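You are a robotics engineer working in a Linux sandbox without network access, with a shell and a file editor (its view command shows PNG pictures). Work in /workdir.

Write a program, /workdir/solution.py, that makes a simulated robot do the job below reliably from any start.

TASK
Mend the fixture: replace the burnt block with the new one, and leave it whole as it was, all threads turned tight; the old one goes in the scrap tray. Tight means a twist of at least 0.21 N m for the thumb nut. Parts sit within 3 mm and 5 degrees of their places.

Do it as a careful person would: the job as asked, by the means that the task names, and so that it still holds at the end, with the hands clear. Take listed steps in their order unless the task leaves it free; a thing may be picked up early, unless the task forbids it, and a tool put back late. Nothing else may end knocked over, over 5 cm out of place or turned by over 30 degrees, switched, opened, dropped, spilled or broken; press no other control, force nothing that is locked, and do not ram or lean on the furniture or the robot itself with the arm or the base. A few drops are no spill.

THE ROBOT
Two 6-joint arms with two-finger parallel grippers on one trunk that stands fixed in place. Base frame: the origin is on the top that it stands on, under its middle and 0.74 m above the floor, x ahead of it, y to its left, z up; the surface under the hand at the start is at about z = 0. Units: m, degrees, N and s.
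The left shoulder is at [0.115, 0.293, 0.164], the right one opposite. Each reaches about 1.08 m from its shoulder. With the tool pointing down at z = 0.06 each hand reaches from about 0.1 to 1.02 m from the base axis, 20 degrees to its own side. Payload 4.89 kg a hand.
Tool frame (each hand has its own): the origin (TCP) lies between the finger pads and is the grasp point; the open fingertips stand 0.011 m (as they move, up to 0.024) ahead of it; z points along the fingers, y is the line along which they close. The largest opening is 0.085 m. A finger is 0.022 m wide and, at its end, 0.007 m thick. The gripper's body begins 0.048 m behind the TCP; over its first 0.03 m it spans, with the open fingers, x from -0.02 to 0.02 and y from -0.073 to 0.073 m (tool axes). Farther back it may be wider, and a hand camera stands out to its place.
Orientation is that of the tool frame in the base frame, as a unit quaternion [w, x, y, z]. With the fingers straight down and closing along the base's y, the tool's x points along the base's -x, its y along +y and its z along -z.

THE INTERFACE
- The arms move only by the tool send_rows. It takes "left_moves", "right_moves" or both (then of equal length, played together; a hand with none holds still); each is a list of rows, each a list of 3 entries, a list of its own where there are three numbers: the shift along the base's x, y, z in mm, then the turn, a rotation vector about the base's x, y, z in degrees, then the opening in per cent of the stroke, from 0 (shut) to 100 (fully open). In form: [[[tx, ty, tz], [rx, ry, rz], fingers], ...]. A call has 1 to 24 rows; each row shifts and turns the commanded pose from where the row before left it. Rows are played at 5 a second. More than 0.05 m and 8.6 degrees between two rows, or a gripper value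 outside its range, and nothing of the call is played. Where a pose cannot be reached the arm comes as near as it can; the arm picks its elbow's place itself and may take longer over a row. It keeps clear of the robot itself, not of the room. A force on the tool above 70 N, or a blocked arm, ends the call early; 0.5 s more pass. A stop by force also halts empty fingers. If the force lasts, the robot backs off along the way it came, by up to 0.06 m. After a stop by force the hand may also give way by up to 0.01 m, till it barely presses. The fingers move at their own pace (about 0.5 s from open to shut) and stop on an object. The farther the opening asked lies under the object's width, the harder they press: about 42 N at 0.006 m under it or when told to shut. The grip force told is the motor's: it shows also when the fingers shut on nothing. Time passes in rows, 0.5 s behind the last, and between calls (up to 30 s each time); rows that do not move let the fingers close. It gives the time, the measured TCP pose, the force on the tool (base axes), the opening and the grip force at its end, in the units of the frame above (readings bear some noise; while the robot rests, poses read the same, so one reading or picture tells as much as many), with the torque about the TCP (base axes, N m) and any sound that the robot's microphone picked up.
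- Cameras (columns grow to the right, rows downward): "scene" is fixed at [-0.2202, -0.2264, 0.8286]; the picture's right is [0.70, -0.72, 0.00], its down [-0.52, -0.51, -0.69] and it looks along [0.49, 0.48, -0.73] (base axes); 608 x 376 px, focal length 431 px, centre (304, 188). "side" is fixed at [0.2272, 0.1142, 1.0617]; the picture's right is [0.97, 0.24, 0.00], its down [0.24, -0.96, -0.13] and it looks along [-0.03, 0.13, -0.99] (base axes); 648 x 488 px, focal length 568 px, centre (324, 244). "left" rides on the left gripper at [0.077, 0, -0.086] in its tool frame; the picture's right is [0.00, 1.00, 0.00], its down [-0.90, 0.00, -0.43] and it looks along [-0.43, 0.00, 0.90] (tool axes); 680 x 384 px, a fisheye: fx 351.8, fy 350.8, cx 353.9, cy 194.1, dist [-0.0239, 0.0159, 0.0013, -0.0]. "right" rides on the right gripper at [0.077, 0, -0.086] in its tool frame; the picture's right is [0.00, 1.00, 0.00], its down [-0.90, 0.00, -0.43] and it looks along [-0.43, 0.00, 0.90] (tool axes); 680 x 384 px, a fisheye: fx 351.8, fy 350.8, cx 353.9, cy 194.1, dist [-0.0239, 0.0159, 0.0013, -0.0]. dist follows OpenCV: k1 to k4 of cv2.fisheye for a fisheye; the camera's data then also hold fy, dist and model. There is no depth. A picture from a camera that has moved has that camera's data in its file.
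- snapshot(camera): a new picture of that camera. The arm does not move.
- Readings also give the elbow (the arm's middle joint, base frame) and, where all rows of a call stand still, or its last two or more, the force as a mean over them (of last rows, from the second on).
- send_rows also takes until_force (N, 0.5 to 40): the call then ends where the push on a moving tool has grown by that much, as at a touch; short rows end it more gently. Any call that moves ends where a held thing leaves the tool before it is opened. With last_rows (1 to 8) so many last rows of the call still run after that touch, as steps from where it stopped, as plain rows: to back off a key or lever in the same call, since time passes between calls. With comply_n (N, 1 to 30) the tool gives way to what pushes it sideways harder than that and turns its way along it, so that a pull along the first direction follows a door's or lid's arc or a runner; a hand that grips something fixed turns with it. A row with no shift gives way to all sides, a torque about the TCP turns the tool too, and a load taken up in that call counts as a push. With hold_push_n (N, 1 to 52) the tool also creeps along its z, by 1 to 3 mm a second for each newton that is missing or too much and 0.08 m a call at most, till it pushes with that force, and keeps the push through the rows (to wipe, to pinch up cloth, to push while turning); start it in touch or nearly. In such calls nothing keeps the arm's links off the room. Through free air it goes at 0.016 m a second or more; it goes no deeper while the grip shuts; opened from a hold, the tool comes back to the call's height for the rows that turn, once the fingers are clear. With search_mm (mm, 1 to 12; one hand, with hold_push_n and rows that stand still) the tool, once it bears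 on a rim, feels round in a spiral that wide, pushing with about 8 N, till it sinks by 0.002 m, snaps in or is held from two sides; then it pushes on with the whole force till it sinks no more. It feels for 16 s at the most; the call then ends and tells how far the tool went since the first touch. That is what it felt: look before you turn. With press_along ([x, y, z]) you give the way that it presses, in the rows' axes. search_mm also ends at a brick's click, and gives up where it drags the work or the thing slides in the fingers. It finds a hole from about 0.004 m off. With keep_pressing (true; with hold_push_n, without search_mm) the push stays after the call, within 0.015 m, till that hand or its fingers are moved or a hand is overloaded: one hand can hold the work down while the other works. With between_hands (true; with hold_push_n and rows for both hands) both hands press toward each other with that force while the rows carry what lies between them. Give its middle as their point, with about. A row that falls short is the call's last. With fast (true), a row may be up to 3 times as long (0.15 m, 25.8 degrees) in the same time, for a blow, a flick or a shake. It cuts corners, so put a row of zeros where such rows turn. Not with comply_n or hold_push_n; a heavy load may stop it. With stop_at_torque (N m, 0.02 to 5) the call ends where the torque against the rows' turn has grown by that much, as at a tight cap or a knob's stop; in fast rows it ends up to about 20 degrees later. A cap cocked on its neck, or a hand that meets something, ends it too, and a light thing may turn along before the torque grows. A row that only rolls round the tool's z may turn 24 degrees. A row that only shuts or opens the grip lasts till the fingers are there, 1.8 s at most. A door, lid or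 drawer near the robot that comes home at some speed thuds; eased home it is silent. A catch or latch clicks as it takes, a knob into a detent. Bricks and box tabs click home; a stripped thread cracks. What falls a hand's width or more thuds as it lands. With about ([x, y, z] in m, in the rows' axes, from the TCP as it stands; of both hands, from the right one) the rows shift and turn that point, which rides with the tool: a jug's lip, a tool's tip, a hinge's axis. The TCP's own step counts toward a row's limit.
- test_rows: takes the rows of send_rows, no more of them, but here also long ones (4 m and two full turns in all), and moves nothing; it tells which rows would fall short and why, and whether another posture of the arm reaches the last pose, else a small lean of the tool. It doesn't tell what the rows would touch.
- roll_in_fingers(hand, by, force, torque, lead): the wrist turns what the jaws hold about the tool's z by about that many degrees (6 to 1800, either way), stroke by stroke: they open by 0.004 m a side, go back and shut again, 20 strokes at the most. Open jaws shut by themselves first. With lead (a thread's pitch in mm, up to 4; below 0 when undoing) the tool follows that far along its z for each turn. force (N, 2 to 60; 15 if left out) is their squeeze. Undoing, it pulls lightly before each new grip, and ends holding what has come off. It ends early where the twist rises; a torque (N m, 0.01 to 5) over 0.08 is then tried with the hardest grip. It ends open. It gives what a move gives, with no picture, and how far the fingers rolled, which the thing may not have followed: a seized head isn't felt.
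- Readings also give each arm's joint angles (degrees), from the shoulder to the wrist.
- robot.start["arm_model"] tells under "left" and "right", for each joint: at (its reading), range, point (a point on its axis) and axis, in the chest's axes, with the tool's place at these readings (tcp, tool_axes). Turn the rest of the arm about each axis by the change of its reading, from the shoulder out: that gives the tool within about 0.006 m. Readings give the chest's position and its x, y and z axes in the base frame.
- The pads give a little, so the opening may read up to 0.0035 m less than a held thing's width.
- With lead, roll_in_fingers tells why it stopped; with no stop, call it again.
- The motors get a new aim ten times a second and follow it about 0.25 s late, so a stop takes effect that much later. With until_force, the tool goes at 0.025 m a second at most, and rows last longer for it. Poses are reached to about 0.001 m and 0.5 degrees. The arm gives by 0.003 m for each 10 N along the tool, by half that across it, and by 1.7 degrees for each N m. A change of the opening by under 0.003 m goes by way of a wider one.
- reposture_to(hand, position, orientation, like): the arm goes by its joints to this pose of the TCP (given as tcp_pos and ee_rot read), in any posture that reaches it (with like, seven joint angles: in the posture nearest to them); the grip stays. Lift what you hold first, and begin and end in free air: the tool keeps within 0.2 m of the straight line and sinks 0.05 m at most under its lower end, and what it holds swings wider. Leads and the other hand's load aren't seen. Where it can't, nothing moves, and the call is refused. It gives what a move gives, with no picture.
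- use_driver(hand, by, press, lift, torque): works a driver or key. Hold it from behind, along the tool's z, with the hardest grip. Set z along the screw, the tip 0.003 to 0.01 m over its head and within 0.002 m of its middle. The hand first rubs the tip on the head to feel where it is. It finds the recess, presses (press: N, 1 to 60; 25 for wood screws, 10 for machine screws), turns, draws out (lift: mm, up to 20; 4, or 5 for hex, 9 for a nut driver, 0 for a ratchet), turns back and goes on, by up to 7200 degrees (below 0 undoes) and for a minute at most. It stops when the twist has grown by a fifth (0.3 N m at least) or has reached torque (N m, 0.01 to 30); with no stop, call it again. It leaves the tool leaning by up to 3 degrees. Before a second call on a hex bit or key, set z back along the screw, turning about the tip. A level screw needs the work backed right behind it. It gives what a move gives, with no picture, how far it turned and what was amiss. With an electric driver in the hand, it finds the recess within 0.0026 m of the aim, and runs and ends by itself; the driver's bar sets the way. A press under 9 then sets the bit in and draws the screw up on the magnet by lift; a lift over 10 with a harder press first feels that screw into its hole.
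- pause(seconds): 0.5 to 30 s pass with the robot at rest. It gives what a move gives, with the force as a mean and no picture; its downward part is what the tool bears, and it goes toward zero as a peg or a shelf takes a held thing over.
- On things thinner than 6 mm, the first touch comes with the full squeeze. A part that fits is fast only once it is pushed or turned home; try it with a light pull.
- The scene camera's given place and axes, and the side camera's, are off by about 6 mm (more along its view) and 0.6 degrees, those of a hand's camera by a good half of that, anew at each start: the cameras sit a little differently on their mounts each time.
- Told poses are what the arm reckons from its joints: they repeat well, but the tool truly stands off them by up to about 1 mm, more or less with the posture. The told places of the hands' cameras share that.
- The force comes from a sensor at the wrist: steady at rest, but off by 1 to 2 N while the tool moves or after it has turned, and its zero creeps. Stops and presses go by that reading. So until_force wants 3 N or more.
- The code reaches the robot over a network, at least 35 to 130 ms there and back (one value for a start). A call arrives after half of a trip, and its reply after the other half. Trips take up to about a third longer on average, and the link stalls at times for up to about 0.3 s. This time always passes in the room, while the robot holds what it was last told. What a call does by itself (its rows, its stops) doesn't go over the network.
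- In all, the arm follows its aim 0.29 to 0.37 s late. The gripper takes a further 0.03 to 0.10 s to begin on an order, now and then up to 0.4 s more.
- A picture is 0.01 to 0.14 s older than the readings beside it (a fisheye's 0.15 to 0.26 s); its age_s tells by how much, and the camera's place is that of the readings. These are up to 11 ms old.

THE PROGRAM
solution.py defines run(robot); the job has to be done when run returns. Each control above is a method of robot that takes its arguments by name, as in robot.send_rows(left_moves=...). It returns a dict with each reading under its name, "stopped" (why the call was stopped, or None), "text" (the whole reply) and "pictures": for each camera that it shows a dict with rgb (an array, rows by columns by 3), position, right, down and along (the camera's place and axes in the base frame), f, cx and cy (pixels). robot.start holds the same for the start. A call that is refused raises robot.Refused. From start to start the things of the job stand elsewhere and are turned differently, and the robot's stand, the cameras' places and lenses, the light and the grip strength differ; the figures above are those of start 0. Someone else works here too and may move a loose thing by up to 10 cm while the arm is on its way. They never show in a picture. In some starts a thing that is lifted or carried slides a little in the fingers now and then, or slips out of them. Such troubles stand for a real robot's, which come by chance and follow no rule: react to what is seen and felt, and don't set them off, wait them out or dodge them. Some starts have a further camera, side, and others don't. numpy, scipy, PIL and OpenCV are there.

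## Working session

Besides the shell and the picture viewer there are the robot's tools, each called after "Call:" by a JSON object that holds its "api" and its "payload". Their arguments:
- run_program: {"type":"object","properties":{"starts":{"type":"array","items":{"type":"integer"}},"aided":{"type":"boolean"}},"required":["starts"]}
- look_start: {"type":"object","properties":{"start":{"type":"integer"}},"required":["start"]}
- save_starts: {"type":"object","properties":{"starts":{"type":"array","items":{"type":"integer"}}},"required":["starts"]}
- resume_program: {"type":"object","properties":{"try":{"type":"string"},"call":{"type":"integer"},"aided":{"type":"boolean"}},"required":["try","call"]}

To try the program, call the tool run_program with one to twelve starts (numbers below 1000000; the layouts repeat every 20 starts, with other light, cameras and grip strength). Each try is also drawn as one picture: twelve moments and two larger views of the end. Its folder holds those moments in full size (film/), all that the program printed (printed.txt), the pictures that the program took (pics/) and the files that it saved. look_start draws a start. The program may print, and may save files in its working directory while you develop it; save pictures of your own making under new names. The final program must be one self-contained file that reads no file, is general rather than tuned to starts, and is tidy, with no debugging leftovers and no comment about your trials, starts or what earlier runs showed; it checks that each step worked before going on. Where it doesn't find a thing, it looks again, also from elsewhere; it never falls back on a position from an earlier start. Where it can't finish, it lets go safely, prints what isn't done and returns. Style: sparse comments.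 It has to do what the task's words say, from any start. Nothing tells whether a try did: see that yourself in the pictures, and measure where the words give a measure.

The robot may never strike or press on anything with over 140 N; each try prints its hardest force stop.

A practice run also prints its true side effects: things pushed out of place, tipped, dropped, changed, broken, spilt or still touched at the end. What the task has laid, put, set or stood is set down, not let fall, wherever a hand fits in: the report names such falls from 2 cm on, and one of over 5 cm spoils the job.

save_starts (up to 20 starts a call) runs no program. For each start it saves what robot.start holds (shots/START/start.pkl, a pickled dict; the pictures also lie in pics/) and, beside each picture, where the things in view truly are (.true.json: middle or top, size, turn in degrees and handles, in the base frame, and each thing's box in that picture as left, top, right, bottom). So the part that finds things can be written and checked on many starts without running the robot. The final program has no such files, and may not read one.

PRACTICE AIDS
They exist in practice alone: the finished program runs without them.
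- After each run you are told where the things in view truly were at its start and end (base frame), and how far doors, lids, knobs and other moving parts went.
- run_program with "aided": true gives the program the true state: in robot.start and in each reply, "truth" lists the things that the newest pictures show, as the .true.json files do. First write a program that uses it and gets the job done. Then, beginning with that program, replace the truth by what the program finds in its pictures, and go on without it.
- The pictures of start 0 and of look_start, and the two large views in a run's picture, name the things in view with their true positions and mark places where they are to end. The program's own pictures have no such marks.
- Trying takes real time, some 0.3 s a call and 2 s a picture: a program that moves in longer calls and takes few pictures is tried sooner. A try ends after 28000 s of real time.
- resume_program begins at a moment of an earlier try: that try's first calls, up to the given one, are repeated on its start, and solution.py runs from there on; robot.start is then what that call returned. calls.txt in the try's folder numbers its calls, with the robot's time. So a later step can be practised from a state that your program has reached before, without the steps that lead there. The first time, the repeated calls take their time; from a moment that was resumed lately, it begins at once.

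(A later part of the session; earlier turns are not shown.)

```bash
cd /workdir && cat src/b_arm.py && cat src/z_dev.py
```

```text
# ---------------------------------------------------------------- arms

class Setback(Exception):
    """A step went wrong and may be tried again."""


class OutOfReach(Setback):
    """The working hand has no clear way to where it is needed."""


class Unfinished(Exception):
    """The job cannot go on."""


def hand_pose(stance):
    """A stance is x, y, z, an unwrapped yaw, and the lean about the hand's own x and y."""
    return flat(*stance[:4]) @ pose(turn=(stance[4], stance[5], 0))


def stance_of(matrix, near):
    yaw = near + wrap(yaw_of(matrix) - near)
    lean = Rotation.from_matrix((flat(yaw=-yaw) @ matrix)[:3, :3]).as_rotvec(degrees=True)
    return np.r_[matrix[:3, 3], yaw, lean[:2]]


def upright(x, y, z, yaw):
    return np.array([x, y, z, yaw, 0.0, 0.0])


def at_z(stance, z):
    return np.r_[stance[:2], z, stance[3:]]


def raised(stance, by):
    return at_z(stance, stance[2] + by)


class Arm:
    STROKE = 0.085

    def __init__(self, robot, side):
        self.robot, self.side = robot, side
        self.sign = 1 if side == 'left' else -1
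        self.reading = robot.start
        self.opening = self.STROKE
        self.trim = np.zeros(9)
        self.fixture = None
        # Rows move the commanded pose, which is never told: aim estimates it, doubt is its variance.
        self.aim, self.doubt = self.stance, np.ones(6)

    def read(self, name):
        return self.reading[f'{self.side}_{name}']

    @property
    def hand(self):
        w, x, y, z = self.read('ee_rot')
        matrix = pose(self.read('tcp_pos'))
        matrix[:3, :3] = Rotation.from_quat([x, y, z, w]).as_matrix() * (-1, 1, -1)
        return matrix

    @property
    def middle_yaw(self):
        """The yaw at which the wrist is in the middle of its range."""
        return -self.sign * self.read('joint angles')[0]

    @property
    def stance(self):
        return stance_of(self.hand, self.middle_yaw + self.sign * self.read('joint angles')[6])

    @property
    def width(self):
        return self.read('width')

    def rest(self, count=1):
        return [[[0, 0, 0], [0, 0, 0], float(100 * self.opening / self.STROKE)]] * count

    def rows(self, path, step, turn):
        rows = []
        for here, there in zip([self.aim, *path], path):
            change = there - here
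            only_rolls = norm(np.delete(change, 3)) < 1e-9
            limit = turn if only_rolls or step > 0.05 else min(turn, 8.4)
            count = int(np.ceil(max(norm(change[:3]) / step,
                                    (abs(change[3]) + norm(change[4:])) / limit)))
            poses = [hand_pose(here + change * i / max(count, 1)) for i in range(count + 1)]
            for a, b in zip(poses, poses[1:]):
                spin = Rotation.from_matrix((b @ inv(a))[:3, :3]).as_rotvec(degrees=True)
                rows.append([((b - a)[:3, 3] * 1000).tolist(), spin.tolist(), self.rest()[0][2]])
            if norm(change[:3]) > 0.004:
                rows += self.rest()
        return rows or self.rest()

    def play(self, rows, **options):
        """Plays any number of rows; gives the reason if they were stopped."""
        for first in range(0, len(rows), 24):
            moves = {f'{self.side}_moves': rows[first:first + 24]}
            self.reading = self.robot.send_rows(**moves, **options)
            if self.reading['stopped']:
                return self.reading['stopped']
        return None

    def rebase(self, axes=slice(None)):
        self.aim[axes], self.doubt[axes] = self.stance[axes], 20

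    def follow(self, path, step=0.04, turn=23.9, **options):
        stopped = self.play(self.rows(path, step, turn), **options)
        self.aim = np.array(path[-1], float)
        if stopped:
            self.rebase()
        return stopped

    def move(self, *path, step=0.04):
        """Moves through free air."""
        stopped = self.follow(path, step)
        error = self.stance - self.aim
        if stopped or norm(error[:3]) > 0.008 or norm(error[3:]) > 5:
            self.rebase()
            raise Setback(stopped or 'the arm fell short')
        gain = self.doubt / (self.doubt + 1)
        self.aim += gain * error
        self.doubt = gain + 0.03

    def feel(self, goal, force, step=0.004):
        """Goes straight up or down to a stance; tells whether a touch stopped it."""
        touched = self.play(self.rows([at_z(goal, self.aim[2]), goal], step, 8), until_force=force)
        self.aim = np.array(goal, float)
        if touched:
            self.rebase(slice(None) if 'left the tool' in touched else 2)
        return bool(touched)

    def roll(self, by, turn=23.9, **options):
        """Rolls the wrist; gives how far it got and whether it was stopped."""
        before = self.stance[3]
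        stopped = self.follow([self.aim + upright(0, 0, 0, by)], turn=turn, **options)
        return abs(self.stance[3] - before), bool(stopped)

    def twist(self, by=0.0):
        """Rolls a little, comes to rest and gives the torque about the vertical."""
        goal = self.aim + upright(0, 0, 0, by)
        self.play(self.rows([goal], 0.04, 8) + self.rest(2))
        self.aim = goal
        return self.read('ft_torque')[2]

    def search(self, width_mm):
        self.play(self.rest(5), hold_push_n=8, search_mm=width_mm)
        self.rebase()

    def fingers(self, opening, rows=1):
        self.opening = opening
        if self.play(self.rest(rows)):
            self.rebase()

    def test(self, *path):
        """Whether the whole path is in reach, and whether at least its end is."""
        rows = self.rows(path, 1.0, 120)
        try:
            text = self.robot.test_rows(**{f'{self.side}_moves': rows})['text']
        except self.robot.Refused:
            return False, True
        if 'every row is in reach' in text:
            return True, True
        short = re.findall(r'\d+', text.split('(')[0])
        return False, str(len(rows)) not in short and 'no clear posture' not in text

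    def reaches(self, *path):
        return self.test(*path)[0]

    def look(self):
        picture = self.robot.snapshot(camera=self.side)['pictures'][self.side]
        return View(picture, self.hand, self.width, self.trim)


def hand_body(width):
    """Points on the underside of the fingers, the gripper and its camera."""
    tip, inner = -finger_reach(width), width / 2
    tiers = [(0.011, (inner, inner + 0.007), tip), (0.011, (inner + 0.014,), tip + 0.012),
             (0.02, (inner + 0.01, inner + 0.03), tip + 0.038), (0.02, (0.05, 0.075), 0.033),
             (0.04, (0, 0.02, 0.04), 0.048)]
    points = [(x * half, side * y, z) for half, ys, z in tiers
              for x, side, y in product((-1, 0, 1), (-1, 1), ys)]
    camera = product(np.linspace(-0.105, -0.045, 4), np.linspace(-0.04, 0.04, 5), (0.06,))
    return np.r_[points, list(camera), at_height(circle(0.06), 0.08)]


# ================= dev logging
import pickle, traceback
_L = {'f': None, 't': 0.0, 'n': 0, 'calls': 0}
def _f(a):
    if isinstance(a, np.ndarray) and a.shape == (4, 4):
        return f"[{a[0,3]*1000:.1f} {a[1,3]*1000:.1f} {a[2,3]*1000:.1f} y{yaw_of(a):.1f} t{tilt_of(a):.1f}]"
    if isinstance(a, (float, np.floating)): return f'{a:.2f}'
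    return ' '.join(str(a).split())
def note(*a):
    if _L['f']:
        _L['f'].write(f"{_L['t']:.0f} " + ' '.join(map(_f, a)) + '\n'); _L['f'].flush()
class _Spy:
    def __init__(s, r): s.r = r; s.start = r.start; s.Refused = r.Refused
    def __getattr__(s, name):
        fn = getattr(s.r, name)
        def call(**kw):
            try: r = fn(**kw)
            except s.r.Refused as e:
                note('REFUSED', name, e); raise
            _L['calls'] += 1; _L['t'] = r.get('time', _L['t'])
            if name == 'snapshot': _L['pic'] = r['pictures'][kw['camera']]; _L['truth'] = r.get('truth')
            elif name == 'test_rows':
                if 'every row is in reach' not in r['text']: note('   . noreach', r['text'][:200])
            else:
                k = ('left' if 'left_moves' in kw else 'right') + '_'
                extra = [t for t in r['text'].split('\n') if not t.startswith(('left', 'right', 'chest', 'time', 'stopped'))]
                note('   . c%d' % _L['calls'], k[0], {a: b for a, b in kw.items() if 'moves' not in a} or '', np.round(np.array(r[k + 'tcp_pos']) * 1000, 1), 'j', r[k + 'joint angles'][0], r[k + 'joint angles'][6], 'F', r[k + 'force'], 'Tz', r[k + 'ft_torque'][2], 'w', round(r[k + 'width'] * 1000, 1), 'g', r[k + 'gripper_force'], r['stopped'] or '')
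                if extra: note('EXTRA', extra)
            return r
        return call
_look = Arm.look
def _spy_look(s):
    v = _look(s); _L['n'] += 1
    pic = dict(_L['pic']); pic['rgb'] = cv2.imencode('.png', np.asarray(pic['rgb']))[1]
    j = _L['job']
    pickle.dump(dict(pic=pic, hand=s.hand, w=s.width, trim=s.trim, truth=_L['truth'], places=[p.place for p in j.bench.parts], seats=[p.seat for p in j.bench.parts], fixture=j.bench.fixture, leaflet=j.bench.leaflet, grip=j.grip, held=j.bench.parts.index(j.held) if j.held else None), open(f"v{_L['n']:03d}.pkl", 'wb'))
    note('   . view', _L['n'])
    return v
Arm.look = _spy_look
_init = Job.__init__
def _spy_init(s, robot): _init(s, robot); _L['job'] = s
Job.__init__ = _spy_init
_run = run
def run(robot):
    _L['f'] = open('log.txt', 'w')
    np.set_printoptions(suppress=True)
    try: _run(_Spy(robot))
    except Exception:
        _L['f'].write(traceback.format_exc()); print(traceback.format_exc()[-600:])
    note('END')
```

```bash
cd /workdir && cat src/c_bench.py
```

```text
# ---------------------------------------------------------------- the bench

class Part:
    """A loose thing. It is gripped across its y, with the TCP grip_z above its foot."""

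    def __init__(self, name, shape, colour, seat=None, grip_z=0.0, opening=0.0):
        self.name, self.shape, self.colour, self.seat = name, shape, colour, seat
        self.grip_z, self.opening = grip_z, opening
        self.place = None
        self.untouched = self.dropped = False

    @property
    def xy(self):
        return self.place[:2, 3]

    @property
    def z(self):
        return self.place[2, 3]


class Bench:
    """Where things were last seen, and where the mat is bare."""
    CELL = 0.005
    GRID = np.stack(np.meshgrid(np.arange(0, 0.75, CELL), np.arange(-0.6, 0.6, CELL), [0],
                                indexing='ij'), axis=-1)[:, :, 0]

    def __init__(self):
        self.nuts = [Part('thumb nut', NUT, 'brass', flat(x, 0, NUT_Z), 0.027, 0.044)
                     for x in (STUD_X, -STUD_X)]
        self.frame = Part('nest frame', FRAME, 'blue', flat(z=FRAME_Z), 0.0228, 0.068)
        self.guide = Part('guide plate', GUIDE, 'white', flat(z=GUIDE_Z), 0.0228, 0.068)
        self.burnt = Part('burnt block', BLOCK, 'charred', flat(z=BLOCK_Z), 0.0325, 0.044)
        self.new = Part('new block', BLOCK, 'orange', flat(z=BLOCK_Z), 0.0325, 0.044)
        self.tray = Part('scrap tray', TRAY, 'red')
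        self.parts = [*self.nuts, self.frame, self.guide, self.burnt, self.new, self.tray]
        self.fixture = self.leaflet = None
        self.bare = np.zeros(self.GRID.shape[:2], bool)

    def solids(self, skip=None):
        solids = [carry(part.place, part.shape.bulk) for part in self.parts
                  if part is not skip and part.place is not None]
        if self.fixture is not None:
            solids.append(carry(self.fixture, BASE.bulk))
            solids.append(carry(self.fixture, at_height(rectangle(0.055, 0.041), RIM_Z)))
            solids += [carry(self.fixture @ flat(x), STUD.bulk) for x in (STUD_X, -STUD_X)]
        return solids

    def tops(self, points, margin, skip=None):
        """The height of whatever stands within the margin round each point."""
        tops = np.zeros(len(points))
        for solid in self.solids(skip):
            middle, length, width, yaw = bounding_box(solid)
            x, y, _ = abs(carry(inv(flat(*middle, 0, yaw)), points)).T
            inside = (x < length / 2 + margin) & (y < width / 2 + margin)
            tops = np.maximum(tops, inside * solid[:, 2].max())
        if self.leaflet is not None:
            depth, half, height = LEAFLET[3]
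            x, y, _ = carry(inv(self.leaflet), points).T
            slope = np.clip((x + margin + 0.008) / depth, 0, 1) * (height + 0.01)
            tops = np.maximum(tops, slope * (abs(y) < half + margin + 0.015) * (x < 0.22 + margin))
        return tops

    def lack(self, stances, body, margin, skip=None):
        """How much higher the hand would have to be to just clear everything in these stances."""
        points = np.concatenate([carry(hand_pose(stance), body) for stance in stances])
        return (self.tops(points, margin, skip) - points[:, 2]).max()

    def map_mat(self, view, skip=None):
        cells = view.index(view.project(self.GRID))
        distance = norm(self.GRID[..., :2] - view.camera[:2, 3], axis=2)
        seen = ~view.blind[cells] & (distance < 1.7 * view.camera[2, 3])
        hidden = self.leaflet_mask(view)
        for solid in self.solids(skip):
            hidden |= view.cover(solid)
        hidden = ndimage.maximum_filter(hidden | view.blind, 31)
        self.bare[seen & ~hidden[cells]] = False
        self.bare |= seen & view.mask('mat')[cells]

    def leaflet_mask(self, view):
        if self.leaflet is None:
            return np.zeros(view.size, bool)
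        return view.cover_flat(carry(self.leaflet, LEAFLET))

    def free_spots(self, part, yaw):
        """Places on the bare mat with room for the part and the open fingers, nearest first."""
        points = self.GRID.reshape(-1, 3)
        clear = (self.tops(points, 0.004, part) == 0).reshape(self.bare.shape)
        free = clear & ndimage.binary_closing(self.bare) & (self.GRID[..., 0] > 0.08)
        offsets = spread(0.12, self.CELL)
        local = carry(flat(yaw=-yaw), np.stack(np.meshgrid(offsets, offsets, [0], indexing='ij'), -1))
        room = (part.shape.length / 2 + 0.02, part.shape.width / 2 + 0.032)
        footprint = (abs(local[:, :, 0, :2]) <= room).all(axis=2)
        spots = self.GRID[ndimage.binary_erosion(free, footprint)][:, :2]
        cost = norm(spots - part.xy, axis=1) + 1.5 * np.maximum(0.22 - spots[:, 0], 0)
        cost += 2 * np.maximum(self.tops(at_height(spots, 0), 0.09, part) - 0.08, 0)
        chosen = []
        for spot in spots[np.argsort(cost)]:
            if all(norm(spot - other) > 0.035 for other in chosen):
                chosen.append(spot)
            if len(chosen) == 12:
                break
        return [flat(*spot, 0, yaw) for spot in chosen]

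    def find_leaflet(self, views):
        masks, feet = [], []
        for view in views:
            outlines = [outline for outline in patches(view.mask('paper'), 500)
                        if cv2.contourArea(np.float32(view.on_plane(outline, 0))) > 0.025]
            sheet = np.zeros(view.size, bool)
            for outline in outlines:
                ground = view.on_plane(outline, 0)
                nearest = ground[norm(ground, axis=1).argmin()]
                if nearest[0] > 0.2 and abs(nearest[1]) < 0.5 and not sheet.any():
                    sheet = filled(cv2.convexHull(outline), view.size) & ~view.mask('mat')
                    feet.append(nearest)
            masks.append(sheet)
        if not feet:
            return None
        x, y = np.median(feet, axis=0)
        guesses = [flat(x + 0.02, y + shift) for shift in (-0.2, 0, 0.2)]
        for stride in (0.06, 0.02):
            place, overlap = overlay(views, masks, lambda view, at: view.cover_flat(carry(at, LEAFLET)),
                                     guesses, stride)
            guesses = [place]
        note('leaflet', place, overlap)  # dev
        return place if overlap > 0.4 else None

    def outlined(self, view, part, z=None):
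        """Poses that fit patches of the part's colour, with their overlap, best first."""
        shape, found = part.shape, []
        middle_z = (shape.low + shape.high) / 2
        for outline in patches(view.mask(part.colour) & ~self.leaflet_mask(view))[:12]:
            foot = self.ground_under(view, outline.mean(axis=0), part) if z is None else z
            middle, length, width, yaw = bounding_box(view.on_plane(outline, foot + middle_z))
            fits = 0.35 < length / shape.length < 1.9 and 0.35 < width / shape.width < 2.2
            if fits and 0.02 < middle[0] < 0.75 and abs(middle[1]) < 0.58:
                turns = (0,) if shape is NUT or length > 1.7 * shape.width else (0, 45, 90, 135)
                found.append(overlay([view], [filled(cv2.convexHull(outline), view.size)],
                                     lambda _, at: view.cover(carry(at, shape.hull)),
                                     [flat(*middle, foot, yaw + turn) for turn in turns],
                                     shape.width / 4))
        return sorted(found, key=lambda entry: -entry[1])

    def ground_under(self, view, pixel, part):
        """The height at which a part rests if its middle shows at this pixel."""
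        if part is self.tray:
            return 0.0
        for z in np.arange(0.078, 0.002, -0.002):
            spot = at_height(view.on_plane([pixel], z + part.shape.high / 2), 0)
            if self.in_tray(spot[0]):
                if z <= TRAY_FLOOR + 0.001:
                    return TRAY_FLOOR
            elif abs(self.tops(spot, 0, part)[0] - z) < 0.0015:
                return self.tops(spot, 0, part)[0]
        return 0.0

    def in_tray(self, point, margin=0.0):
        return (self.tray.place is not None and
                depth_in(TRAY.outline, carry(inv(self.tray.place), point)[:2]) > margin)

    def is_twin(self, part, place):
        return any(other is not part and other.shape is part.shape and other.place is not None and
                   norm(other.place[:3, 3] - place[:3, 3]) < 0.015 for other in self.parts)

    def confirm(self, view, part, guess):
        """The part's exact pose near a guess, and how well the picture bears it out."""
        shape, aloft = part.shape, guess[2, 3] > 0.008
        turns = (0,) if shape is NUT else spread(3, 1.5)
        if shape is BLOCK:
            turns = np.r_[spread(9, 3), spread(9, 3) + 180]
        rises = np.arange(-0.002, 0.011, 0.002) if aloft else (0,)
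        shifts = list(product(spread(0.005, 0.001), spread(0.005, 0.001), rises))
        edges = shape.edges
        if shape is BLOCK and norm((guess - self.fixture)[:2, 3]) < 0.01:
            edges = edges[edges[:, 0, 2] > RIM_Z - BLOCK_Z]
        place = sweep(view, edges, [guess @ flat(yaw=turn) for turn in turns], shifts)
        spin = 0 if shape is NUT else 3
        play = (0.002, 0.002, 0.002, 1, 1, spin) if aloft else (0.002, 0.002, 0.0001, 0, 0, spin)
        place, support = refine(view, edges, place, play)
        return place, min(support + 0.15, self.colour_share(view, part, place))

    @staticmethod
    def colour_share(view, part, place):
        spots = view.index(view.project(carry(place, part.shape.face)))
        return view.mask(part.colour)[spots].sum() / max((~view.blind[spots]).sum(), 0.3 * len(spots[0]))

    def recognise(self, view, part):
        """The part's pose in a close view, or None."""
        def guesses():
            yield part.place
            if part.seat is not None and norm((self.fixture @ part.seat)[:2, 3] - part.xy) < 0.06:
                yield self.fixture @ part.seat
            for z in (None, 0.0):
                yield from (place for place, overlap in self.outlined(view, part, z) if overlap > 0.5)

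        if part.untouched and self.colour_share(view, part, self.fixture @ part.seat) > 0.8:
            return self.fixture @ part.seat
        best, best_score = None, 0.62
        for guess in guesses():
            place, score = self.confirm(view, part, guess)
            note(f'  try {part.name}', guess, place, score)  # dev
            if score > best_score and not self.is_twin(part, place):
                best, best_score = place, score
            if best_score > 0.85:
                break
        if best is not None and part is not self.new:
            turn = yaw_of(part.place) - yaw_of(best)
            best = best @ flat(yaw=turn if part.shape is NUT else turn - wrap(turn, 180))
        return best

    def off_seat(self, part):
        """The part's distance from its seat: sideways, in height and in degrees."""
        error = inv(self.fixture @ part.seat) @ part.place
        turn = 0 if part.shape is NUT else wrap(yaw_of(error), 360 if part is self.new else 180)
        return norm(error[:2, 3]), abs(error[2, 3]), max(abs(turn), tilt_of(error))

    def seated(self, part):
        return all(np.less(self.off_seat(part), (0.0025, 0.0025, 4)))

    def on_stud(self, nut):
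        return self.off_seat(nut)[0] < 0.003 and nut.z > NUT_Z - 0.004
```

```bash
cd /workdir && sed -n 1,360p src/d_job.py
```

```text
# ---------------------------------------------------------------- the job

# x, y (toward the hand's own side) and the lean that turns the camera downward.
SURVEY = [(0.28, 0.2, 15), (0.3, 0.1, -12), (0.28, 0.0, 15), (0.28, -0.16, 15),
          (0.42, -0.16, 15), (0.42, 0.1, 15), (0.4, 0.35, 15)]
PARK_OUT, PARK_UP = (0.58, 0.33, 0.48), (0.4, 0.1, 0.6)
CLEARANCE = 0.012
TWIST = 0.31


class Job:
    def __init__(self, robot):
        self.robot = robot
        self.bench = Bench()
        self.arm, self.idle = Arm(robot, 'left'), Arm(robot, 'right')
        self.setups = [(arm, park) for park in (PARK_OUT, PARK_UP) for arm in (self.idle, self.arm)]
        self.held = self.grip = None
        self.grip_bias = {}
        self.tight = []

    # ---- getting about

    def body(self, opening=None):
        body = hand_body(self.arm.width if opening is None else opening)
        return np.r_[body, carry(self.grip, self.held.shape.bulk)] if self.held else body

    def windings(self, stance):
        """The same stance with the wrist wound either way, the likelier one first."""
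        middle = self.arm.middle_yaw
        yaw = middle + wrap(stance[3] - middle)
        yaws = [yaw] + [yaw - 360 * np.sign(yaw - middle)] * int(abs(yaw - middle) > 100)
        return [np.r_[stance[:3], yaw, stance[4:]] for yaw in yaws]

    def route(self, goal, then=()):
        """A clear path that ends at or above the goal and lets the arm go on as given, or None."""
        start, body = self.arm.aim, self.body()
        lowest = max(goal[2], TRAY.high + CLEARANCE - body[:, 2].min())
        halfway = (start + goal) / 2
        turned, arrived = np.r_[start[:3], goal[3:]], np.r_[goal[:3], start[3:]]
        detours = [[turned], [arrived]]
        for shift in ((-0.08, 0), (0.08, 0), (-0.16, 0), (0.16, 0), (0, 0.12), (0, -0.12)):
            via = halfway + upright(*shift, 0, 0)
            detours += [[via], [np.r_[via[:3], start[3:]], np.r_[via[:3], goal[3:]]]]
        floor = self.bench.lack([at_z(goal, 0)], body, 0.004, self.held) + 0.006

        def path_by(detour):
            corners = [at_z(stance, 0) for stance in (start, *detour, goal)]
            swept = [stance for a, b in zip(corners, corners[1:]) for stance in np.linspace(
                a, b, 2 + int(norm((b - a)[:2]) / 0.012 + abs(b[3] - a[3]) / 8))]
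            z = max(lowest, self.bench.lack(swept, body, 0.008, self.held) + CLEARANCE)
            across = [at_z(stance, z) for stance in corners[1:]]
            return [at_z(start, max(z, start[2])), *across, at_z(goal, max(goal[2], floor))]

        def paths():
            direct = path_by([])
            low = direct[-2][2] < max(0.14, goal[2] + 0.001)
            if low:
                yield direct
            others = [direct] * (not low) + [path_by(detour) for detour in detours]
            yield from sorted(others, key=lambda path: round(path[-2][2] / 0.02))[:7]

        for path in paths():
            whole, end = self.arm.test(*path, *then)
            if whole or not end:
                return path if whole else None
        return None

    def approach(self, stances, hover, opening=None, skip=None):
        """Goes to hover over the first stance that is clear and in reach, and gives that stance."""
        body = self.body(opening)
        for margin in (0.004, 0.0005):
            lacks = [self.bench.lack([stance], body, margin, skip or self.held) for stance in stances]
            clear = [stance for stance, lack in zip(stances, lacks) if lack < 0.001]
            for stance in (wound for stance in clear for wound in self.windings(stance)):
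                path = self.route(raised(stance, hover), then=[stance])
                if path:
                    self.arm.move(*path)
                    self.check_hold()
                    return stance
            stances = [stance for stance, lack in zip(stances, lacks) if lack >= 0.001]
        raise OutOfReach('there is no clear way for the hand')

    def travel(self, goal, then=()):
        path = self.route(goal, then)
        if not path:
            raise OutOfReach('there is no clear way for the hand')
        self.arm.move(*path)
        self.check_hold()

    def by_comfort(self, stances):
        return sorted(stances, key=lambda stance: abs(wrap(stance[3] - self.arm.middle_yaw)))

    @staticmethod
    def park(arm, spot=PARK_OUT):
        goal = upright(spot[0], arm.sign * spot[1], spot[2], 0)
        if norm(goal - arm.aim) > 2 or norm((goal - arm.aim)[:3]) > 0.01:
            for rise in (0.42, 0.34):
                path = [at_z(arm.aim, max(rise, arm.aim[2])), goal]
                if arm.reaches(*path):
                    return arm.move(*path, step=0.048)
            raise OutOfReach(f'the {arm.side} hand cannot be parked')

    def change_hands(self, arm, park=PARK_OUT):
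        note('change', arm.side, park)  # dev
        self.park(self.idle)
        if arm is not self.arm:
            self.park(self.arm)
            self.arm, self.idle = arm, self.arm
            if arm.fixture is not None:
                self.bench.fixture = arm.fixture
        if self.bench.fixture is not None:
            self.travel(upright(*self.bench.fixture[:2, 3], 0.2, 0))
        self.park(self.idle, park)

    # ---- looking

    def look(self):
        view = self.arm.look()
        if self.held:
            load = view.cover(carry(view.hand @ self.grip, self.held.shape.bulk))
            view.blind |= ndimage.maximum_filter(load, 15)
        self.bench.map_mat(view, self.held)
        return view

    def overviews(self, spots):
        for x, y, lean in spots:
            stance = np.array([x, y, 0.36, 0, 0, lean])
            path = [at_z(self.arm.aim, max(0.36, self.arm.aim[2])), stance]
            if self.arm.reaches(*path):
                self.arm.move(*path, step=0.048)
                yield self.look()

    def survey_spots(self):
        return [(x, self.arm.sign * y, lean) for x, y, lean in SURVEY]

    def survey(self):
        """Finds the leaflet, the fixture, the tray and the new block from high above."""
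        bench, views = self.bench, []
        for arm in (self.arm, self.idle):
            arm.move(at_z(arm.aim, max(arm.aim[2], 0.4)))
        try:
            self.park(self.idle)
        except OutOfReach:
            self.park(self.arm)
        for arm in (self.arm, self.idle):
            self.change_hands(arm)
            for view in self.overviews(self.survey_spots()):
                views.append(view)
                if len(views) < 4:
                    continue
                bench.leaflet = bench.find_leaflet(views)
                found = {}
                for part, z in ((bench.frame, FRAME_Z), (bench.tray, 0.0), (bench.new, 0.0)):
                    sightings = [entry for seen in views for entry in bench.outlined(seen, part, z)
                                 if all(norm((entry[0] - other)[:2, 3]) > 0.05 and
                                        self.off_fixture(entry[0], found[bench.frame])
                                        for other in found.values())]
                    place, overlap = max(sightings, key=lambda entry: entry[1], default=(None, 0))
                    note('survey', part.name, place, overlap)  # dev
                    if overlap < 0.7:
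                        break
                    found[part] = place
                else:
                    bench.tray.place, bench.new.place = found[bench.tray], found[bench.new]
                    return self.set_fixture(found[bench.frame] @ inv(bench.frame.seat))
        raise Unfinished('the fixture, the scrap tray and the new block were not all found')

    @staticmethod
    def off_fixture(place, fixture):
        return depth_in(BASE.outline, (inv(fixture) @ place)[:2, 3]) < -0.01

    def set_fixture(self, place):
        bench = self.bench
        bench.fixture = place
        for part in (*bench.nuts, bench.frame, bench.guide, bench.burnt):
            part.place, part.untouched = place @ part.seat, True

    def measure_fixture(self):
        """Has each hand look at the fixture from all sides, which also calibrates its camera."""
        for arm in (self.arm, self.idle):
            for lift in (0.0, 0.015):
                try:
                    self.change_hands(arm)
                    views = [arm.look()]
                    views += self.views_round_fixture(lift)
                except Setback:
                    continue
                trim, place, support = calibrate(views, self.bench.fixture)
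                note('calibrated', arm.side, len(views), place, support, np.round(trim * [1e3, 1e3, 1e3, 1, 1, 1, 100, 1, 1], 2))  # dev
                if len(views) >= 4 and support > 0.55:
                    arm.trim, arm.fixture = trim, place
                    self.set_fixture(place)
                    break
        self.setups = [setup for setup in self.setups if setup[0].fixture is not None]
        if not self.setups:
            raise Unfinished('the fixture could not be measured')
        if self.setups[0][0] is not self.arm:
            self.change_hands(*self.setups[0])

    def views_round_fixture(self, lift):
        fixture = self.bench.fixture
        across = wrap(yaw_of(fixture) + 90, 180)
        for x, z, turn in ((0, 0.125, -90), (STUD_X, 0.105, 0), (-STUD_X, 0.105, 0), (0, 0.125, 90),
                           (-STUD_X, 0.105, 180), (STUD_X, 0.105, 180)):
            goal = upright(*carry(fixture, (x, 0, z + lift)), across - self.arm.sign * turn)
            path = self.route(goal)
            if path:
                self.arm.move(*path)
                yield self.arm.look()

    def grasps(self, part):
        """Stances for gripping the part where it lies, the best first."""
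        level = flat(*part.place[:3, 3], yaw_of(part.place))
        turns = range(0, 360, 45 if part.shape is NUT else 180)
        slides = {NUT: (0,), BLOCK: (0, 0.008, -0.008)}.get(part.shape, (0, 0.02, -0.02))
        return [stance for rise in (0, 0.003) for slide in slides for stance in self.by_comfort(
            [stance_of(level @ flat(slide, 0, part.grip_z + rise, turn), 0) for turn in turns])]

    def hover_over(self, part):
        """Brings the camera to where it sees the part well, if it can already turned for gripping."""
        z = part.z + part.shape.height + 0.06
        if part is not self.bench.tray:
            try:
                return self.approach(self.grasps(part), z - part.z - part.grip_z, part.opening, part)
            except OutOfReach:
                pass
        yaws = self.arm.aim[3] + np.array([0, 45, -45, 90, -90, 135, -135, 180])
        return self.approach([upright(*part.xy, z + rise, yaw) for rise in (0.03, 0.1, 0.25)
                              for yaw in yaws], 0)

    def look_closely(self, part):
        for _ in range(3):
            self.hover_over(part)
            place = self.bench.recognise(self.look(), part)
            note('locate', part.name, place)  # dev
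            if place is None:
                break
            settled = norm(place[:2, 3] - part.xy) < 0.015
            part.place = place
            if settled:
                return True
        return False

    def locate(self, part):
        """Sees where the part is now; if it has gone, looks for it from above and all over the bench."""
        if self.look_closely(part):
            return
        last, tried = part.place, []
        around = [(*(part.xy + shift), 15) for shift in ((0.05, 0), (-0.03, 0.07))]
        try:
            for view in self.overviews(around + self.survey_spots()):
                for place, overlap in self.bench.outlined(view, part)[:2]:
                    fresh = all(norm((place - other)[:2, 3]) > 0.02 for other in tried)
                    if overlap > 0.6 and fresh and not self.bench.is_twin(part, place):
                        tried.append(place)
                        part.place = place
                        with suppress(OutOfReach):
                            if self.look_closely(part):
                                last = part.place
                                return
                        part.place = last
        finally:
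            part.place = last
        raise OutOfReach(f'the {part.name} is not to be seen within reach')

    def see_grip(self):
        """Measures how the held part lies in the fingers."""
        part, view = self.held, self.arm.look()
        bias = self.grip_bias.get((self.arm.side, part.name), np.eye(4))
        guess = inv(bias) @ self.grip
        leans = spread(4, 2) if part.shape.length > 0.1 else spread(10, 5)
        places = [view.hand @ nudged(guess, turn=(0, lean, 0)) for lean in sorted(leans, key=abs)]
        slides = [view.hand[:3, :3] @ (x, 0, z)
                  for x, z in product(spread(0.012, 0.0008), spread(0.008, 0.001))]
        seen = inv(view.hand) @ sweep(view, part.shape.edges, places, slides)
        spin = 0 if part.shape is NUT else 0.3

        def model(numbers, _):
            change = numbers * (0.002, 0.0005, 0.002, 0.2, 3, spin)
            return view.hand @ nudged(seen, change[:3], change[3:])

        numbers, support = fit_edges([view], part.shape.edges, model, np.zeros(6))
        note('grip', part.name, self.grip, bias @ inv(view.hand) @ model(numbers, view), support)  # dev
        if support > 0.5:
            self.grip = bias @ inv(view.hand) @ model(numbers, view)

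    def learn_grip_bias(self):
        """Compares the camera with a grip that is known, because the part is still in its seat."""
        key, known = (self.arm.side, self.held.name), self.grip
        if key not in self.grip_bias:
            self.see_grip()
            if norm((known - self.grip)[:3, 3]) < 0.003:
                self.grip_bias[key] = known @ inv(self.grip)
            self.grip = known

    # ---- gripping and letting go

    def check_hold(self):
        if self.held and self.arm.width < self.held.shape.width - 0.007:
            raise Setback(f'the {self.held.name} slipped out of the fingers')

    def squeeze(self, part):
        self.arm.fingers(part.shape.width - 0.018, rows=2)
        if not -0.005 < self.arm.width - part.shape.width < 0.003:
            raise Setback(f'the fingers did not close on the {part.name}')

    def squeeze_on_flats(self, nut):
        """Regrips a nut until the pads lie on two of its flats."""
        arm, way, last = self.arm, -np.sign(self.arm.aim[3] - self.arm.middle_yaw) or 1, np.inf
        self.squeeze(nut)
        for _ in range(4):
            width = arm.width
            if width < 0.0283:
                break
            way, last = (-way if width > last + 0.0002 else way), width
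            arm.fingers(0.037)
            arm.roll(way * min(22.5 - np.degrees(np.arccos(min(width / 0.03, 1))), 18))
            self.squeeze(nut)

    def reach_down(self, part):
        arm = self.arm
        if arm.opening != part.opening:
            arm.fingers(part.opening)
        hover = part.shape.height + finger_reach(part.opening) + 0.012 - part.grip_z
        stance = self.approach(self.grasps(part), hover, skip=part)
        if arm.feel(stance, 6) and arm.stance[2] > stance[2] + 0.002:
            raise Setback(f'the fingers met something on the way to the {part.name}')

    def take_hold(self, part):
        """Closes the fingers on the part, which centres and squares it between them."""
        part.untouched = False
        if part.shape is NUT:
            self.squeeze_on_flats(part)
        else:
            self.squeeze(part)
        grip = inv(self.arm.hand) @ part.place
        turn = 0 if part.shape is NUT else 180 * round(yaw_of(grip) / 180)
        self.held, self.grip = part, nudged(grip, (0, -grip[1, 3], 0), (0, 0, turn - yaw_of(grip)))

    def pick_up(self, part):
        arm, bench = self.arm, self.bench
        seated = bench.seated(part)
        if seated:
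            turn = yaw_of(inv(bench.fixture @ part.seat) @ part.place)
            part.place = bench.fixture @ part.seat @ flat(yaw=180 * round(turn / 180))
        self.reach_down(part)
        self.take_hold(part)
        on_studs = part.shape.length > 0.1 and bench.off_seat(part)[0] < 0.01
        if seated and on_studs:
            self.learn_grip_bias()
        if arm.feel(raised(arm.aim, max(STUD_TOP + 0.006 - part.z, 0.01) if on_studs else 0.012), 20):
            self.check_hold()
            raise Setback(f'the {part.name} is caught')
        self.check_hold()

    def let_go(self):
        part = self.held
        part.place = self.arm.hand @ self.grip
```

```bash
cd /workdir && sed -n 360,710p src/d_job.py
```

```text
        part.place = self.arm.hand @ self.grip
        part.place = flat(*part.place[:3, 3], yaw_of(part.place))
        self.arm.fingers(part.opening)
        self.held, part.dropped = None, False

    def back_off(self, by=0.04):
        self.arm.move(raised(self.arm.aim, by))

    def stance_for(self, place):
        """The stance that brings the held part to this pose."""
        grip = self.grip
        if tilt_of(grip) < (0.7 if self.held.shape.length > 0.1 else 3):
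            grip = flat(*grip[:3, 3], yaw_of(grip))
        return stance_of(place @ inv(grip), self.arm.aim[3])

    def foot_z(self):
        return (self.arm.hand @ self.grip)[2, 3]

    def is_down(self, z, slack):
        """Whether the held part has come down to this height; it may have slid in the fingers."""
        self.check_hold()
        if self.foot_z() > z + slack:
            self.see_grip()
        return self.foot_z() < z + slack

    def set_down(self, stance, z):
        touched = self.arm.feel(raised(stance, -0.008), 4, step=0.003)
        note('set_down', self.held.name, touched, round((self.foot_z() - z) * 1000, 1))  # dev
        if not (self.is_down(z, 0.006) and touched):
            raise Setback(f'the {self.held.name} found no footing')
        part = self.held
        self.let_go()
        part.place[2, 3] = z
        self.back_off()

    def lay_aside(self):
        part, arm = self.held, self.arm
        part.place = arm.hand @ self.grip
        yaw = yaw_of(part.place)
        if part.shape is NUT:
            yaw += arm.middle_yaw - arm.aim[3]
        spots = [spot for turn in (0, 90) for spot in self.bench.free_spots(part, yaw + turn)]
        self.set_down(self.approach([self.stance_for(spot) for spot in spots], 0.03), 0.0)

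    def recover(self):
        """Leaves the hand empty, open and clear after a setback."""
        arm, part = self.arm, self.held
        if part and arm.width > part.shape.width - 0.007:
            try:
                if not arm.feel(raised(arm.aim, 0.04), 12):
                    self.see_grip()
                    self.look()
                    return self.lay_aside()
            except Setback:
                if self.held and arm.width > part.shape.width - 0.007:
                    arm.feel(at_z(arm.aim, 0.01), 4)
        if self.held:
            lost = arm.width < part.shape.width - 0.007
            self.let_go()
            part.dropped = lost
            if lost:
                part.place[2, 3] = min(part.z, self.bench.tops(part.place[None, :3, 3], 0, part)[0])
        elif arm.width > arm.opening + 0.002:
            arm.fingers(min(arm.width + 0.012, Arm.STROKE))
        if arm.aim[2] < 0.12:
            arm.feel(at_z(arm.aim, min(arm.aim[2] + 0.04, 0.12)), 15, step=0.005)

    def insist(self, part, done, act):
        """Looks at the part and acts on it until it is seen to be as wanted."""
        reason = 'it does not stay as it should'
        for _ in range(10):
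            try:
                if self.arm.opening < part.opening:
                    self.arm.fingers(part.opening)
                self.locate(part)
                if done(part):
                    return
                act(part)
            except (Setback, self.robot.Refused) as setback:
                reason = str(setback)
                print(f'Setback with the {part.name}: {reason}')
                self.recover()
                if isinstance(setback, OutOfReach):
                    self.next_setup()
        raise Unfinished(f'{part.name}: {reason}')

    def next_setup(self):
        self.setups.append(self.setups.pop(0))
        try:
            self.change_hands(*self.setups[0])
        except Setback as setback:
            print(f'Setback in changing hands: {setback}')

    # ---- threads

    def stroke_range(self, nut):
        """The widest span of yaws, in whole flats from here, that the wrist and the room allow."""
        arm, ends = self.arm, []
        body = hand_body(nut.opening)
        for way in (-1, 1):
            end = arm.aim[3]
            while abs(end + 45 * way - arm.middle_yaw) < 171 and self.bench.lack(
                    [np.r_[arm.aim[:3], end + way * turn, 0, 0] for turn in range(0, 46, 9)],
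                    body[body[:, 2] > 0], 0.0) < 0:
                end += 45 * way
            ends.append(end)
        if ends[0] == ends[1]:
            raise OutOfReach('there is no room to turn the thumb nut')
        return ends

    def unwind(self, nut, height, yaw):
        """Opens the fingers round a nut that stands so far above its seat, and rolls to this yaw."""
        middle = carry(self.bench.fixture @ nut.seat, (0, 0, nut.grip_z + max(height, 0)))
        self.arm.fingers(0.039)
        self.arm.move(upright(*middle, self.arm.aim[3]), upright(*middle, yaw))

    def regrip(self, nut, height, yaw):
        self.unwind(nut, height, yaw)
        self.squeeze(nut)

    def close_on_stud(self, nut):
        """Grips a nut that is on its stud; gives its height above its seat."""
        height = np.clip(nut.z - NUT_Z, 0, THREAD) * (not self.bench.seated(nut))
        nut.place = flat(*carry(self.bench.fixture @ nut.seat, (0, 0, height)), yaw_of(nut.place))
        self.reach_down(nut)
        self.take_hold(nut)
        nut.place = flat(*nut.place[:3, 3], self.arm.stance[3])
        if height == 0:
            self.learn_grip_bias()
        self.held = None
        return height

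    def unscrew(self, nut):
        arm = self.arm
        height = self.close_on_stud(nut)
        low, high = self.stroke_range(nut)
        while height < 2.5 * THREAD:
            turned, _ = arm.roll(high - arm.aim[3])
            note('undo', round(turned), round(arm.width * 1000, 1), arm.read('force'))  # dev
            height += PITCH * turned / 360
            if height > THREAD:
                nut.place = flat(*nut.xy, NUT_Z + THREAD, arm.stance[3])
                grip = inv(arm.hand) @ nut.place
                if not arm.feel(raised(arm.aim, 0.013), 4, step=0.002) or arm.width < 0.02:
                    self.held, self.grip = nut, grip
                    return self.check_hold()
            self.regrip(nut, min(height, THREAD), low)
        raise Setback('the thumb nut does not come off')

    def screw_down(self, nut):
        arm = self.arm
        height = self.close_on_stud(nut)
        low, high = self.stroke_range(nut)
        for _ in range(80):
            if arm.aim[3] - low < 40:
                self.regrip(nut, height, self.flat_below(high))
            near = height < 0.0005
            stroke = min(arm.aim[3] - low, 90 if near else 360 * (height - 0.0002) / PITCH)
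            if not near:
                arm.follow([raised(arm.aim, -PITCH * stroke / 360)])
            turned, stopped = arm.roll(-stroke, 8 if near else 23.9, stop_at_torque=0.18 if near else 0.4)
            note('run down', round(turned), stopped, round(arm.width * 1000, 1), arm.read('force'))  # dev
            height -= PITCH * turned / 360
            if stopped and self.tighten(nut, height, low):
                self.tight.append(nut)
                nut.place = flat(*nut.xy, NUT_Z, arm.stance[3])
                arm.fingers(nut.opening)
                return self.back_off()
            if height < -0.004:
                break
        raise Setback('the thumb nut does not turn tight')

    def flat_below(self, yaw):
        """The highest yaw up to this one at which the pads meet the nut as they do now."""
        return yaw + 2 - (yaw + 2 - self.arm.aim[3]) % 45

    def tighten(self, nut, height, low):
        """Turns in small steps until the nut bears the twist at rest.

        The sensor's zero wanders with the wrist, so the twist counts against the open hand's reading.
        """
        arm = self.arm
        for _ in range(3):
            self.unwind(nut, height, arm.aim[3] + 45 * (arm.aim[3] - low < 45))
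            zero = arm.twist()
            self.squeeze(nut)
            turned = borne = 0
            while turned < 45 and borne < TWIST:
                step = 5 if borne < 0.18 else 2.5
                turned, borne = turned + step, arm.twist(-step) - zero
                note('tighten', turned, borne, round(arm.width * 1000, 1))  # dev
            arm.fingers(0.039)
            borne += zero - arm.twist()
            note('borne', borne)  # dev
            if borne > TWIST - 0.03:
                print(f'A thumb nut bears a twist of {borne:.2f} N m.')
                return True
            if borne < 0.12 and height > 0:
                break
        return False

    # ---- the steps

    def lies_aside(self, part):
        return part.z < 0.002 and not self.bench.in_tray(part.place[:3, 3])

    def take_off(self, part):
        if part.shape is NUT and self.bench.on_stud(part):
            self.unscrew(part)
        else:
            self.pick_up(part)
        self.see_grip()
        self.lay_aside()

    def tray_stances(self, grip):
        middle = self.bench.tray.place @ flat(z=TRAY_FLOOR)
        stances = [stance_of(middle @ flat(yaw=turn) @ inv(grip), 0) for turn in range(0, 360, 45)]
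        return self.by_comfort(stances)

    def is_scrapped(self, block):
        return not block.dropped and block.z < 0.01 and self.bench.in_tray(block.place[:3, 3], 0.015)

    def scrap(self, block):
        bench = self.bench
        stances = (wound for stance in self.tray_stances(flat(z=-block.grip_z))
                   for wound in self.windings(stance))
        if not any(self.arm.reaches(raised(stance, 0.1), stance) for stance in stances):
            raise OutOfReach('the scrap tray is out of reach of this hand')
        self.pick_up(block)
        self.approach(self.tray_stances(self.grip), 0.07, skip=bench.tray)
        self.locate(bench.tray)
        self.set_down(self.approach(self.tray_stances(self.grip), 0.03, skip=bench.tray), TRAY_FLOOR)

    def read_key(self):
        """Sees at which corner of the empty pocket the block's cut corner belongs."""
        bench = self.bench
        for z, turn in ((0.11, 90), (0.11, 0), (0.13, -90), (0.15, 45)):
            try:
                self.approach([stance_of(bench.fixture @ flat(0, 0, z, turn + half), 0) for half in (0, 180)], 0)
            except Setback:
                continue
            redder = redder_end(self.look(), bench.fixture, POCKET_MARK)
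            note('key', redder)  # dev
            if abs(redder) > 0.25:
                bench.new.seat = flat(z=BLOCK_Z, yaw=0 if redder > 0 else 180)
                return
        raise Unfinished("the pocket's key was not seen")

    def insert(self, part):
        """Brings a part from where it lies to its seat, a nut only to the start of its thread."""
        arm, bench = self.arm, self.bench
        self.pick_up(part)
        seat = bench.fixture @ part.seat @ flat(z=THREAD * (part.shape is NUT))
        entry = RIM_Z if part.shape is BLOCK else STUD_TOP
        turns = {NUT: range(0, 360, 45), BLOCK: (0,)}.get(part.shape, (0, 180))
        seats = [seat @ flat(yaw=turn) for turn in turns]
        if part.shape is NUT:
            seats.sort(key=lambda option: abs(wrap(yaw_of(option) - arm.aim[3])))
        hover = entry + 0.009 - seat[2, 3]
        for seat, stance in ((option, wound) for option in seats
                             for wound in self.windings(self.stance_for(option))):
            path = self.route(raised(stance, hover), then=[stance])
            if path:
                arm.move(*path)
                break
        else:
            raise OutOfReach(f'the seat of the {part.name} is out of reach')
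        for _ in range(4):
            self.check_hold()
            self.see_grip()
            if self.lower_into(seat, entry):
                self.let_go()
                part.place = seat
                return self.back_off()
            arm.feel(raised(arm.aim, entry + 0.009 - self.foot_z()), 20)
        raise Setback(f'the {part.name} does not go into its seat')

    def lower_into(self, seat, entry):
        arm, stance = self.arm, self.stance_for(seat)
        arm.move(raised(stance, entry + 0.005 - seat[2, 3]), step=0.01)
        for searched in (False, True):
            if searched or not arm.feel(raised(stance, entry - 0.004 - seat[2, 3]), 4, step=0.0012):
                arm.feel(at_z(arm.aim, stance[2] - 0.005), 7, step=0.0025)
            note('lowered', self.held.name, searched, round((self.foot_z() - seat[2, 3]) * 1000, 1), np.round((arm.stance - stance) * [1e3, 1e3, 1e3, 1, 1, 1], 1), arm.read('force'))  # dev
            if self.is_down(seat[2, 3], 0.0025):
                return True
            if not searched:
                arm.search(3)
        return False

    def is_fastened(self, nut):
        return nut in self.tight and self.bench.seated(nut)

    def fasten(self, nut):
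        if not self.bench.on_stud(nut):
            self.insert(nut)
        elif nut in self.tight:
            self.tight.remove(nut)
            self.take_off(nut)
        else:
            self.screw_down(nut)

    def inspect(self):
        bench = self.bench
        self.arm.fingers(Arm.STROKE)
        for view in self.views_round_fixture(0.0):
            place, support = refine(view, WHOLE_FIXTURE, bench.fixture, (0.0005,) * 3 + (0.2,) * 3)
            window = carry(place, at_height(rectangle(0.012, 0.006), BLOCK_Z + BLOCK.high))
            orange = view.mask('orange')[view.index(view.project(window))].mean()
            note('inspect', support, orange)  # dev
            if support > 0.5 and orange >= 0.5:
                return
        raise Unfinished('the fixture does not look whole')

    def steps(self):
        bench, insist = self.bench, self.insist
        steps = [('find the parts', self.survey), ('measure the fixture', self.measure_fixture)]
        steps += [(f'take off the {part.name}', partial(insist, part, self.lies_aside, self.take_off))
                  for part in (*bench.nuts, bench.frame, bench.guide)]
        steps += [('scrap the burnt block', partial(insist, bench.burnt, self.is_scrapped, self.scrap)),
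                  ("find the pocket's key", self.read_key)]
        steps += [(f'fit the {part.name}', partial(insist, part, bench.seated, self.insert))
                  for part in (bench.new, bench.guide, bench.frame)]
        steps += [('tighten a thumb nut', partial(insist, nut, self.is_fastened, self.fasten))
                  for nut in bench.nuts]
        return steps + [('check the fixture', self.inspect)]

    def clear_hands(self):
        for action in (self.recover, partial(self.park, self.idle), partial(self.park, self.arm)):
            try:
                action()
            except (Setback, self.robot.Refused) as setback:
                print(f'Setback in clearing the hands: {setback}')


def run(robot):
    job = Job(robot)
    steps = job.steps()
    try:
        while steps:
            note('STEP', steps[0][0])  # dev
            steps[0][1]()
            steps.pop(0)
        print('The fixture is mended and the burnt block lies in the scrap tray.')
    except (Unfinished, Setback, robot.Refused) as reason:
        print(f'Stopped: {reason}. Not done: ' + '; '.join(name for name, _ in steps) + '.')
    job.clear_hands()
```

```bash
cd /workdir && cat ed.py tw.py lg.sh && ls && ls -d */ | head -30 && ls runs 2>/dev/null | tail -20
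```

```text
def sub(f,a,b):
    f={'a':'src/a_vision.py','b':'src/b_arm.py','c':'src/c_bench.py','d':'src/d_job.py','z':'src/z_dev.py'}.get(f,f)
    s=open(f).read(); assert s.count(a)==1,(f,s.count(a),a); open(f,'w').write(s.replace(a,b))
import pickle,glob,sys,time
exec(''.join(open(f).read() for f in sorted(glob.glob('/workdir/src/[a-d]_*.py'))))
np.set_printoptions(precision=2,suppress=True,linewidth=170)
def fmt(a):
    if isinstance(a,np.ndarray) and a.shape==(4,4): return f"[{a[0,3]*1000:.1f} {a[1,3]*1000:.1f} {a[2,3]*1000:.1f} y{yaw_of(a):.1f} t{tilt_of(a):.1f}]"
    return f'{a:.2f}' if isinstance(a,(float,np.floating)) else str(a)
VERB=[0]
def note(*a):
    if VERB[0]: print(*map(fmt,a))
def load(run,n):
    s=pickle.load(open(f'runs/{run}/v{n:03d}.pkl','rb')); s['pic']['rgb']=cv2.imdecode(s['pic']['rgb'],1)
    v=View(s['pic'],s['hand'],s['w'],s['trim']); v.rgb=s['pic']['rgb']; v.truth=s['truth']; v.s=s
    b=v.bench=Bench(); b.fixture=s['fixture']; b.leaflet=s['leaflet']
    for p,x,y in zip(b.parts,s['places'],s['seats']): p.place=x; p.seat=y
    return v
def true(v,name,i=0):
    t=[t for t in v.truth if t['name']==name][i]; return flat(*t['centre'][:2],t['foot_top_z'][0],t['yaw'])
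def draw(v,items=(),sc=2,crop=None,tag='',mask=None):
    im=v.rgb[...,::-1].copy()
    im[v.blind^ndimage.binary_erosion(v.blind)]=(255,0,255)
    if mask is not None: im[mask^ndimage.binary_dilation(mask)]=(0,255,255)
    im=cv2.resize(im,None,fx=sc,fy=sc,interpolation=cv2.INTER_CUBIC if sc>=1 else cv2.INTER_AREA); allp=[]
    for shape,place in items:
        _,px,n=v.facing(shape,place); off,c=v.nearest_edges(px,n,1.5); allp.append(px)
        for p,o,k in zip(px,off,c): cv2.circle(im,tuple(np.rint(((p+0.5)*sc-0.5)*8).astype(int)),6,(0,255,0) if abs(o)<0.8 and k>2.5 else (0,0,255),-1,cv2.LINE_AA,3)
    if crop:
        c=(np.concatenate(allp).mean(0)*sc); im=cv2.getRectSubPix(im,crop,tuple(map(float,c.round())))
    im=np.ascontiguousarray(im[::-1,::-1]); cv2.putText(im,tag,(4,16),0,0.5,(0,255,255),1); return im
def mont(ims,cols,name='v/m.png'):
    while len(ims)%cols: ims.append(ims[0]*0)
    cv2.imwrite(name,np.vstack([np.hstack(ims[i:i+cols]) for i in range(0,len(ims),cols)]))
def views_before(run,pat):
    import re
    n=0;out=[]
    for l in open(f'runs/{run}/log.txt'):
        m=re.search(r'\. view (\d+)',l)
        if m: n=int(m[1])
        elif re.search(pat,l): out.append(n)
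    return out
#!/bin/bash
# lg.sh run t0 t1 [all]
awk -v a=$2 -v b=$3 '$1>=a && $1<=b' /workdir/runs/$1/log.txt | { if [ -z "$4" ]; then grep -v '^[0-9]* \. [cn]'; else cat; fi; } | sed "s/hand would fall short//; s/no clear posture reaches the last pose from here/NOPOST/; s/; the commanded pose.*//; s/stopped in row//; s/until_force/uf/; s/the arm would//" | cut -c1-${5:-170}
build.sh
dev
ed.py
lg.sh
m.py
mm.py
mont.py
mounts.pkl
ortho.py
pics
runs
shots
solution.py
src
start0
t1.py
t2.py
t2b.py
t3.py
t4.py
t_col.py
tv.py
tw.py
v
dev/
pics/
runs/
shots/
src/
start0/
v/
006_start7
006_start8
007_start0
007_start1
007_start2
007_start3
008_start10
008_start11
008_start13
008_start4
009_start4
009_start7
010_start0
010_start1
010_start11
010_start15
010_start16
010_start2
010_start7
010_start8
```

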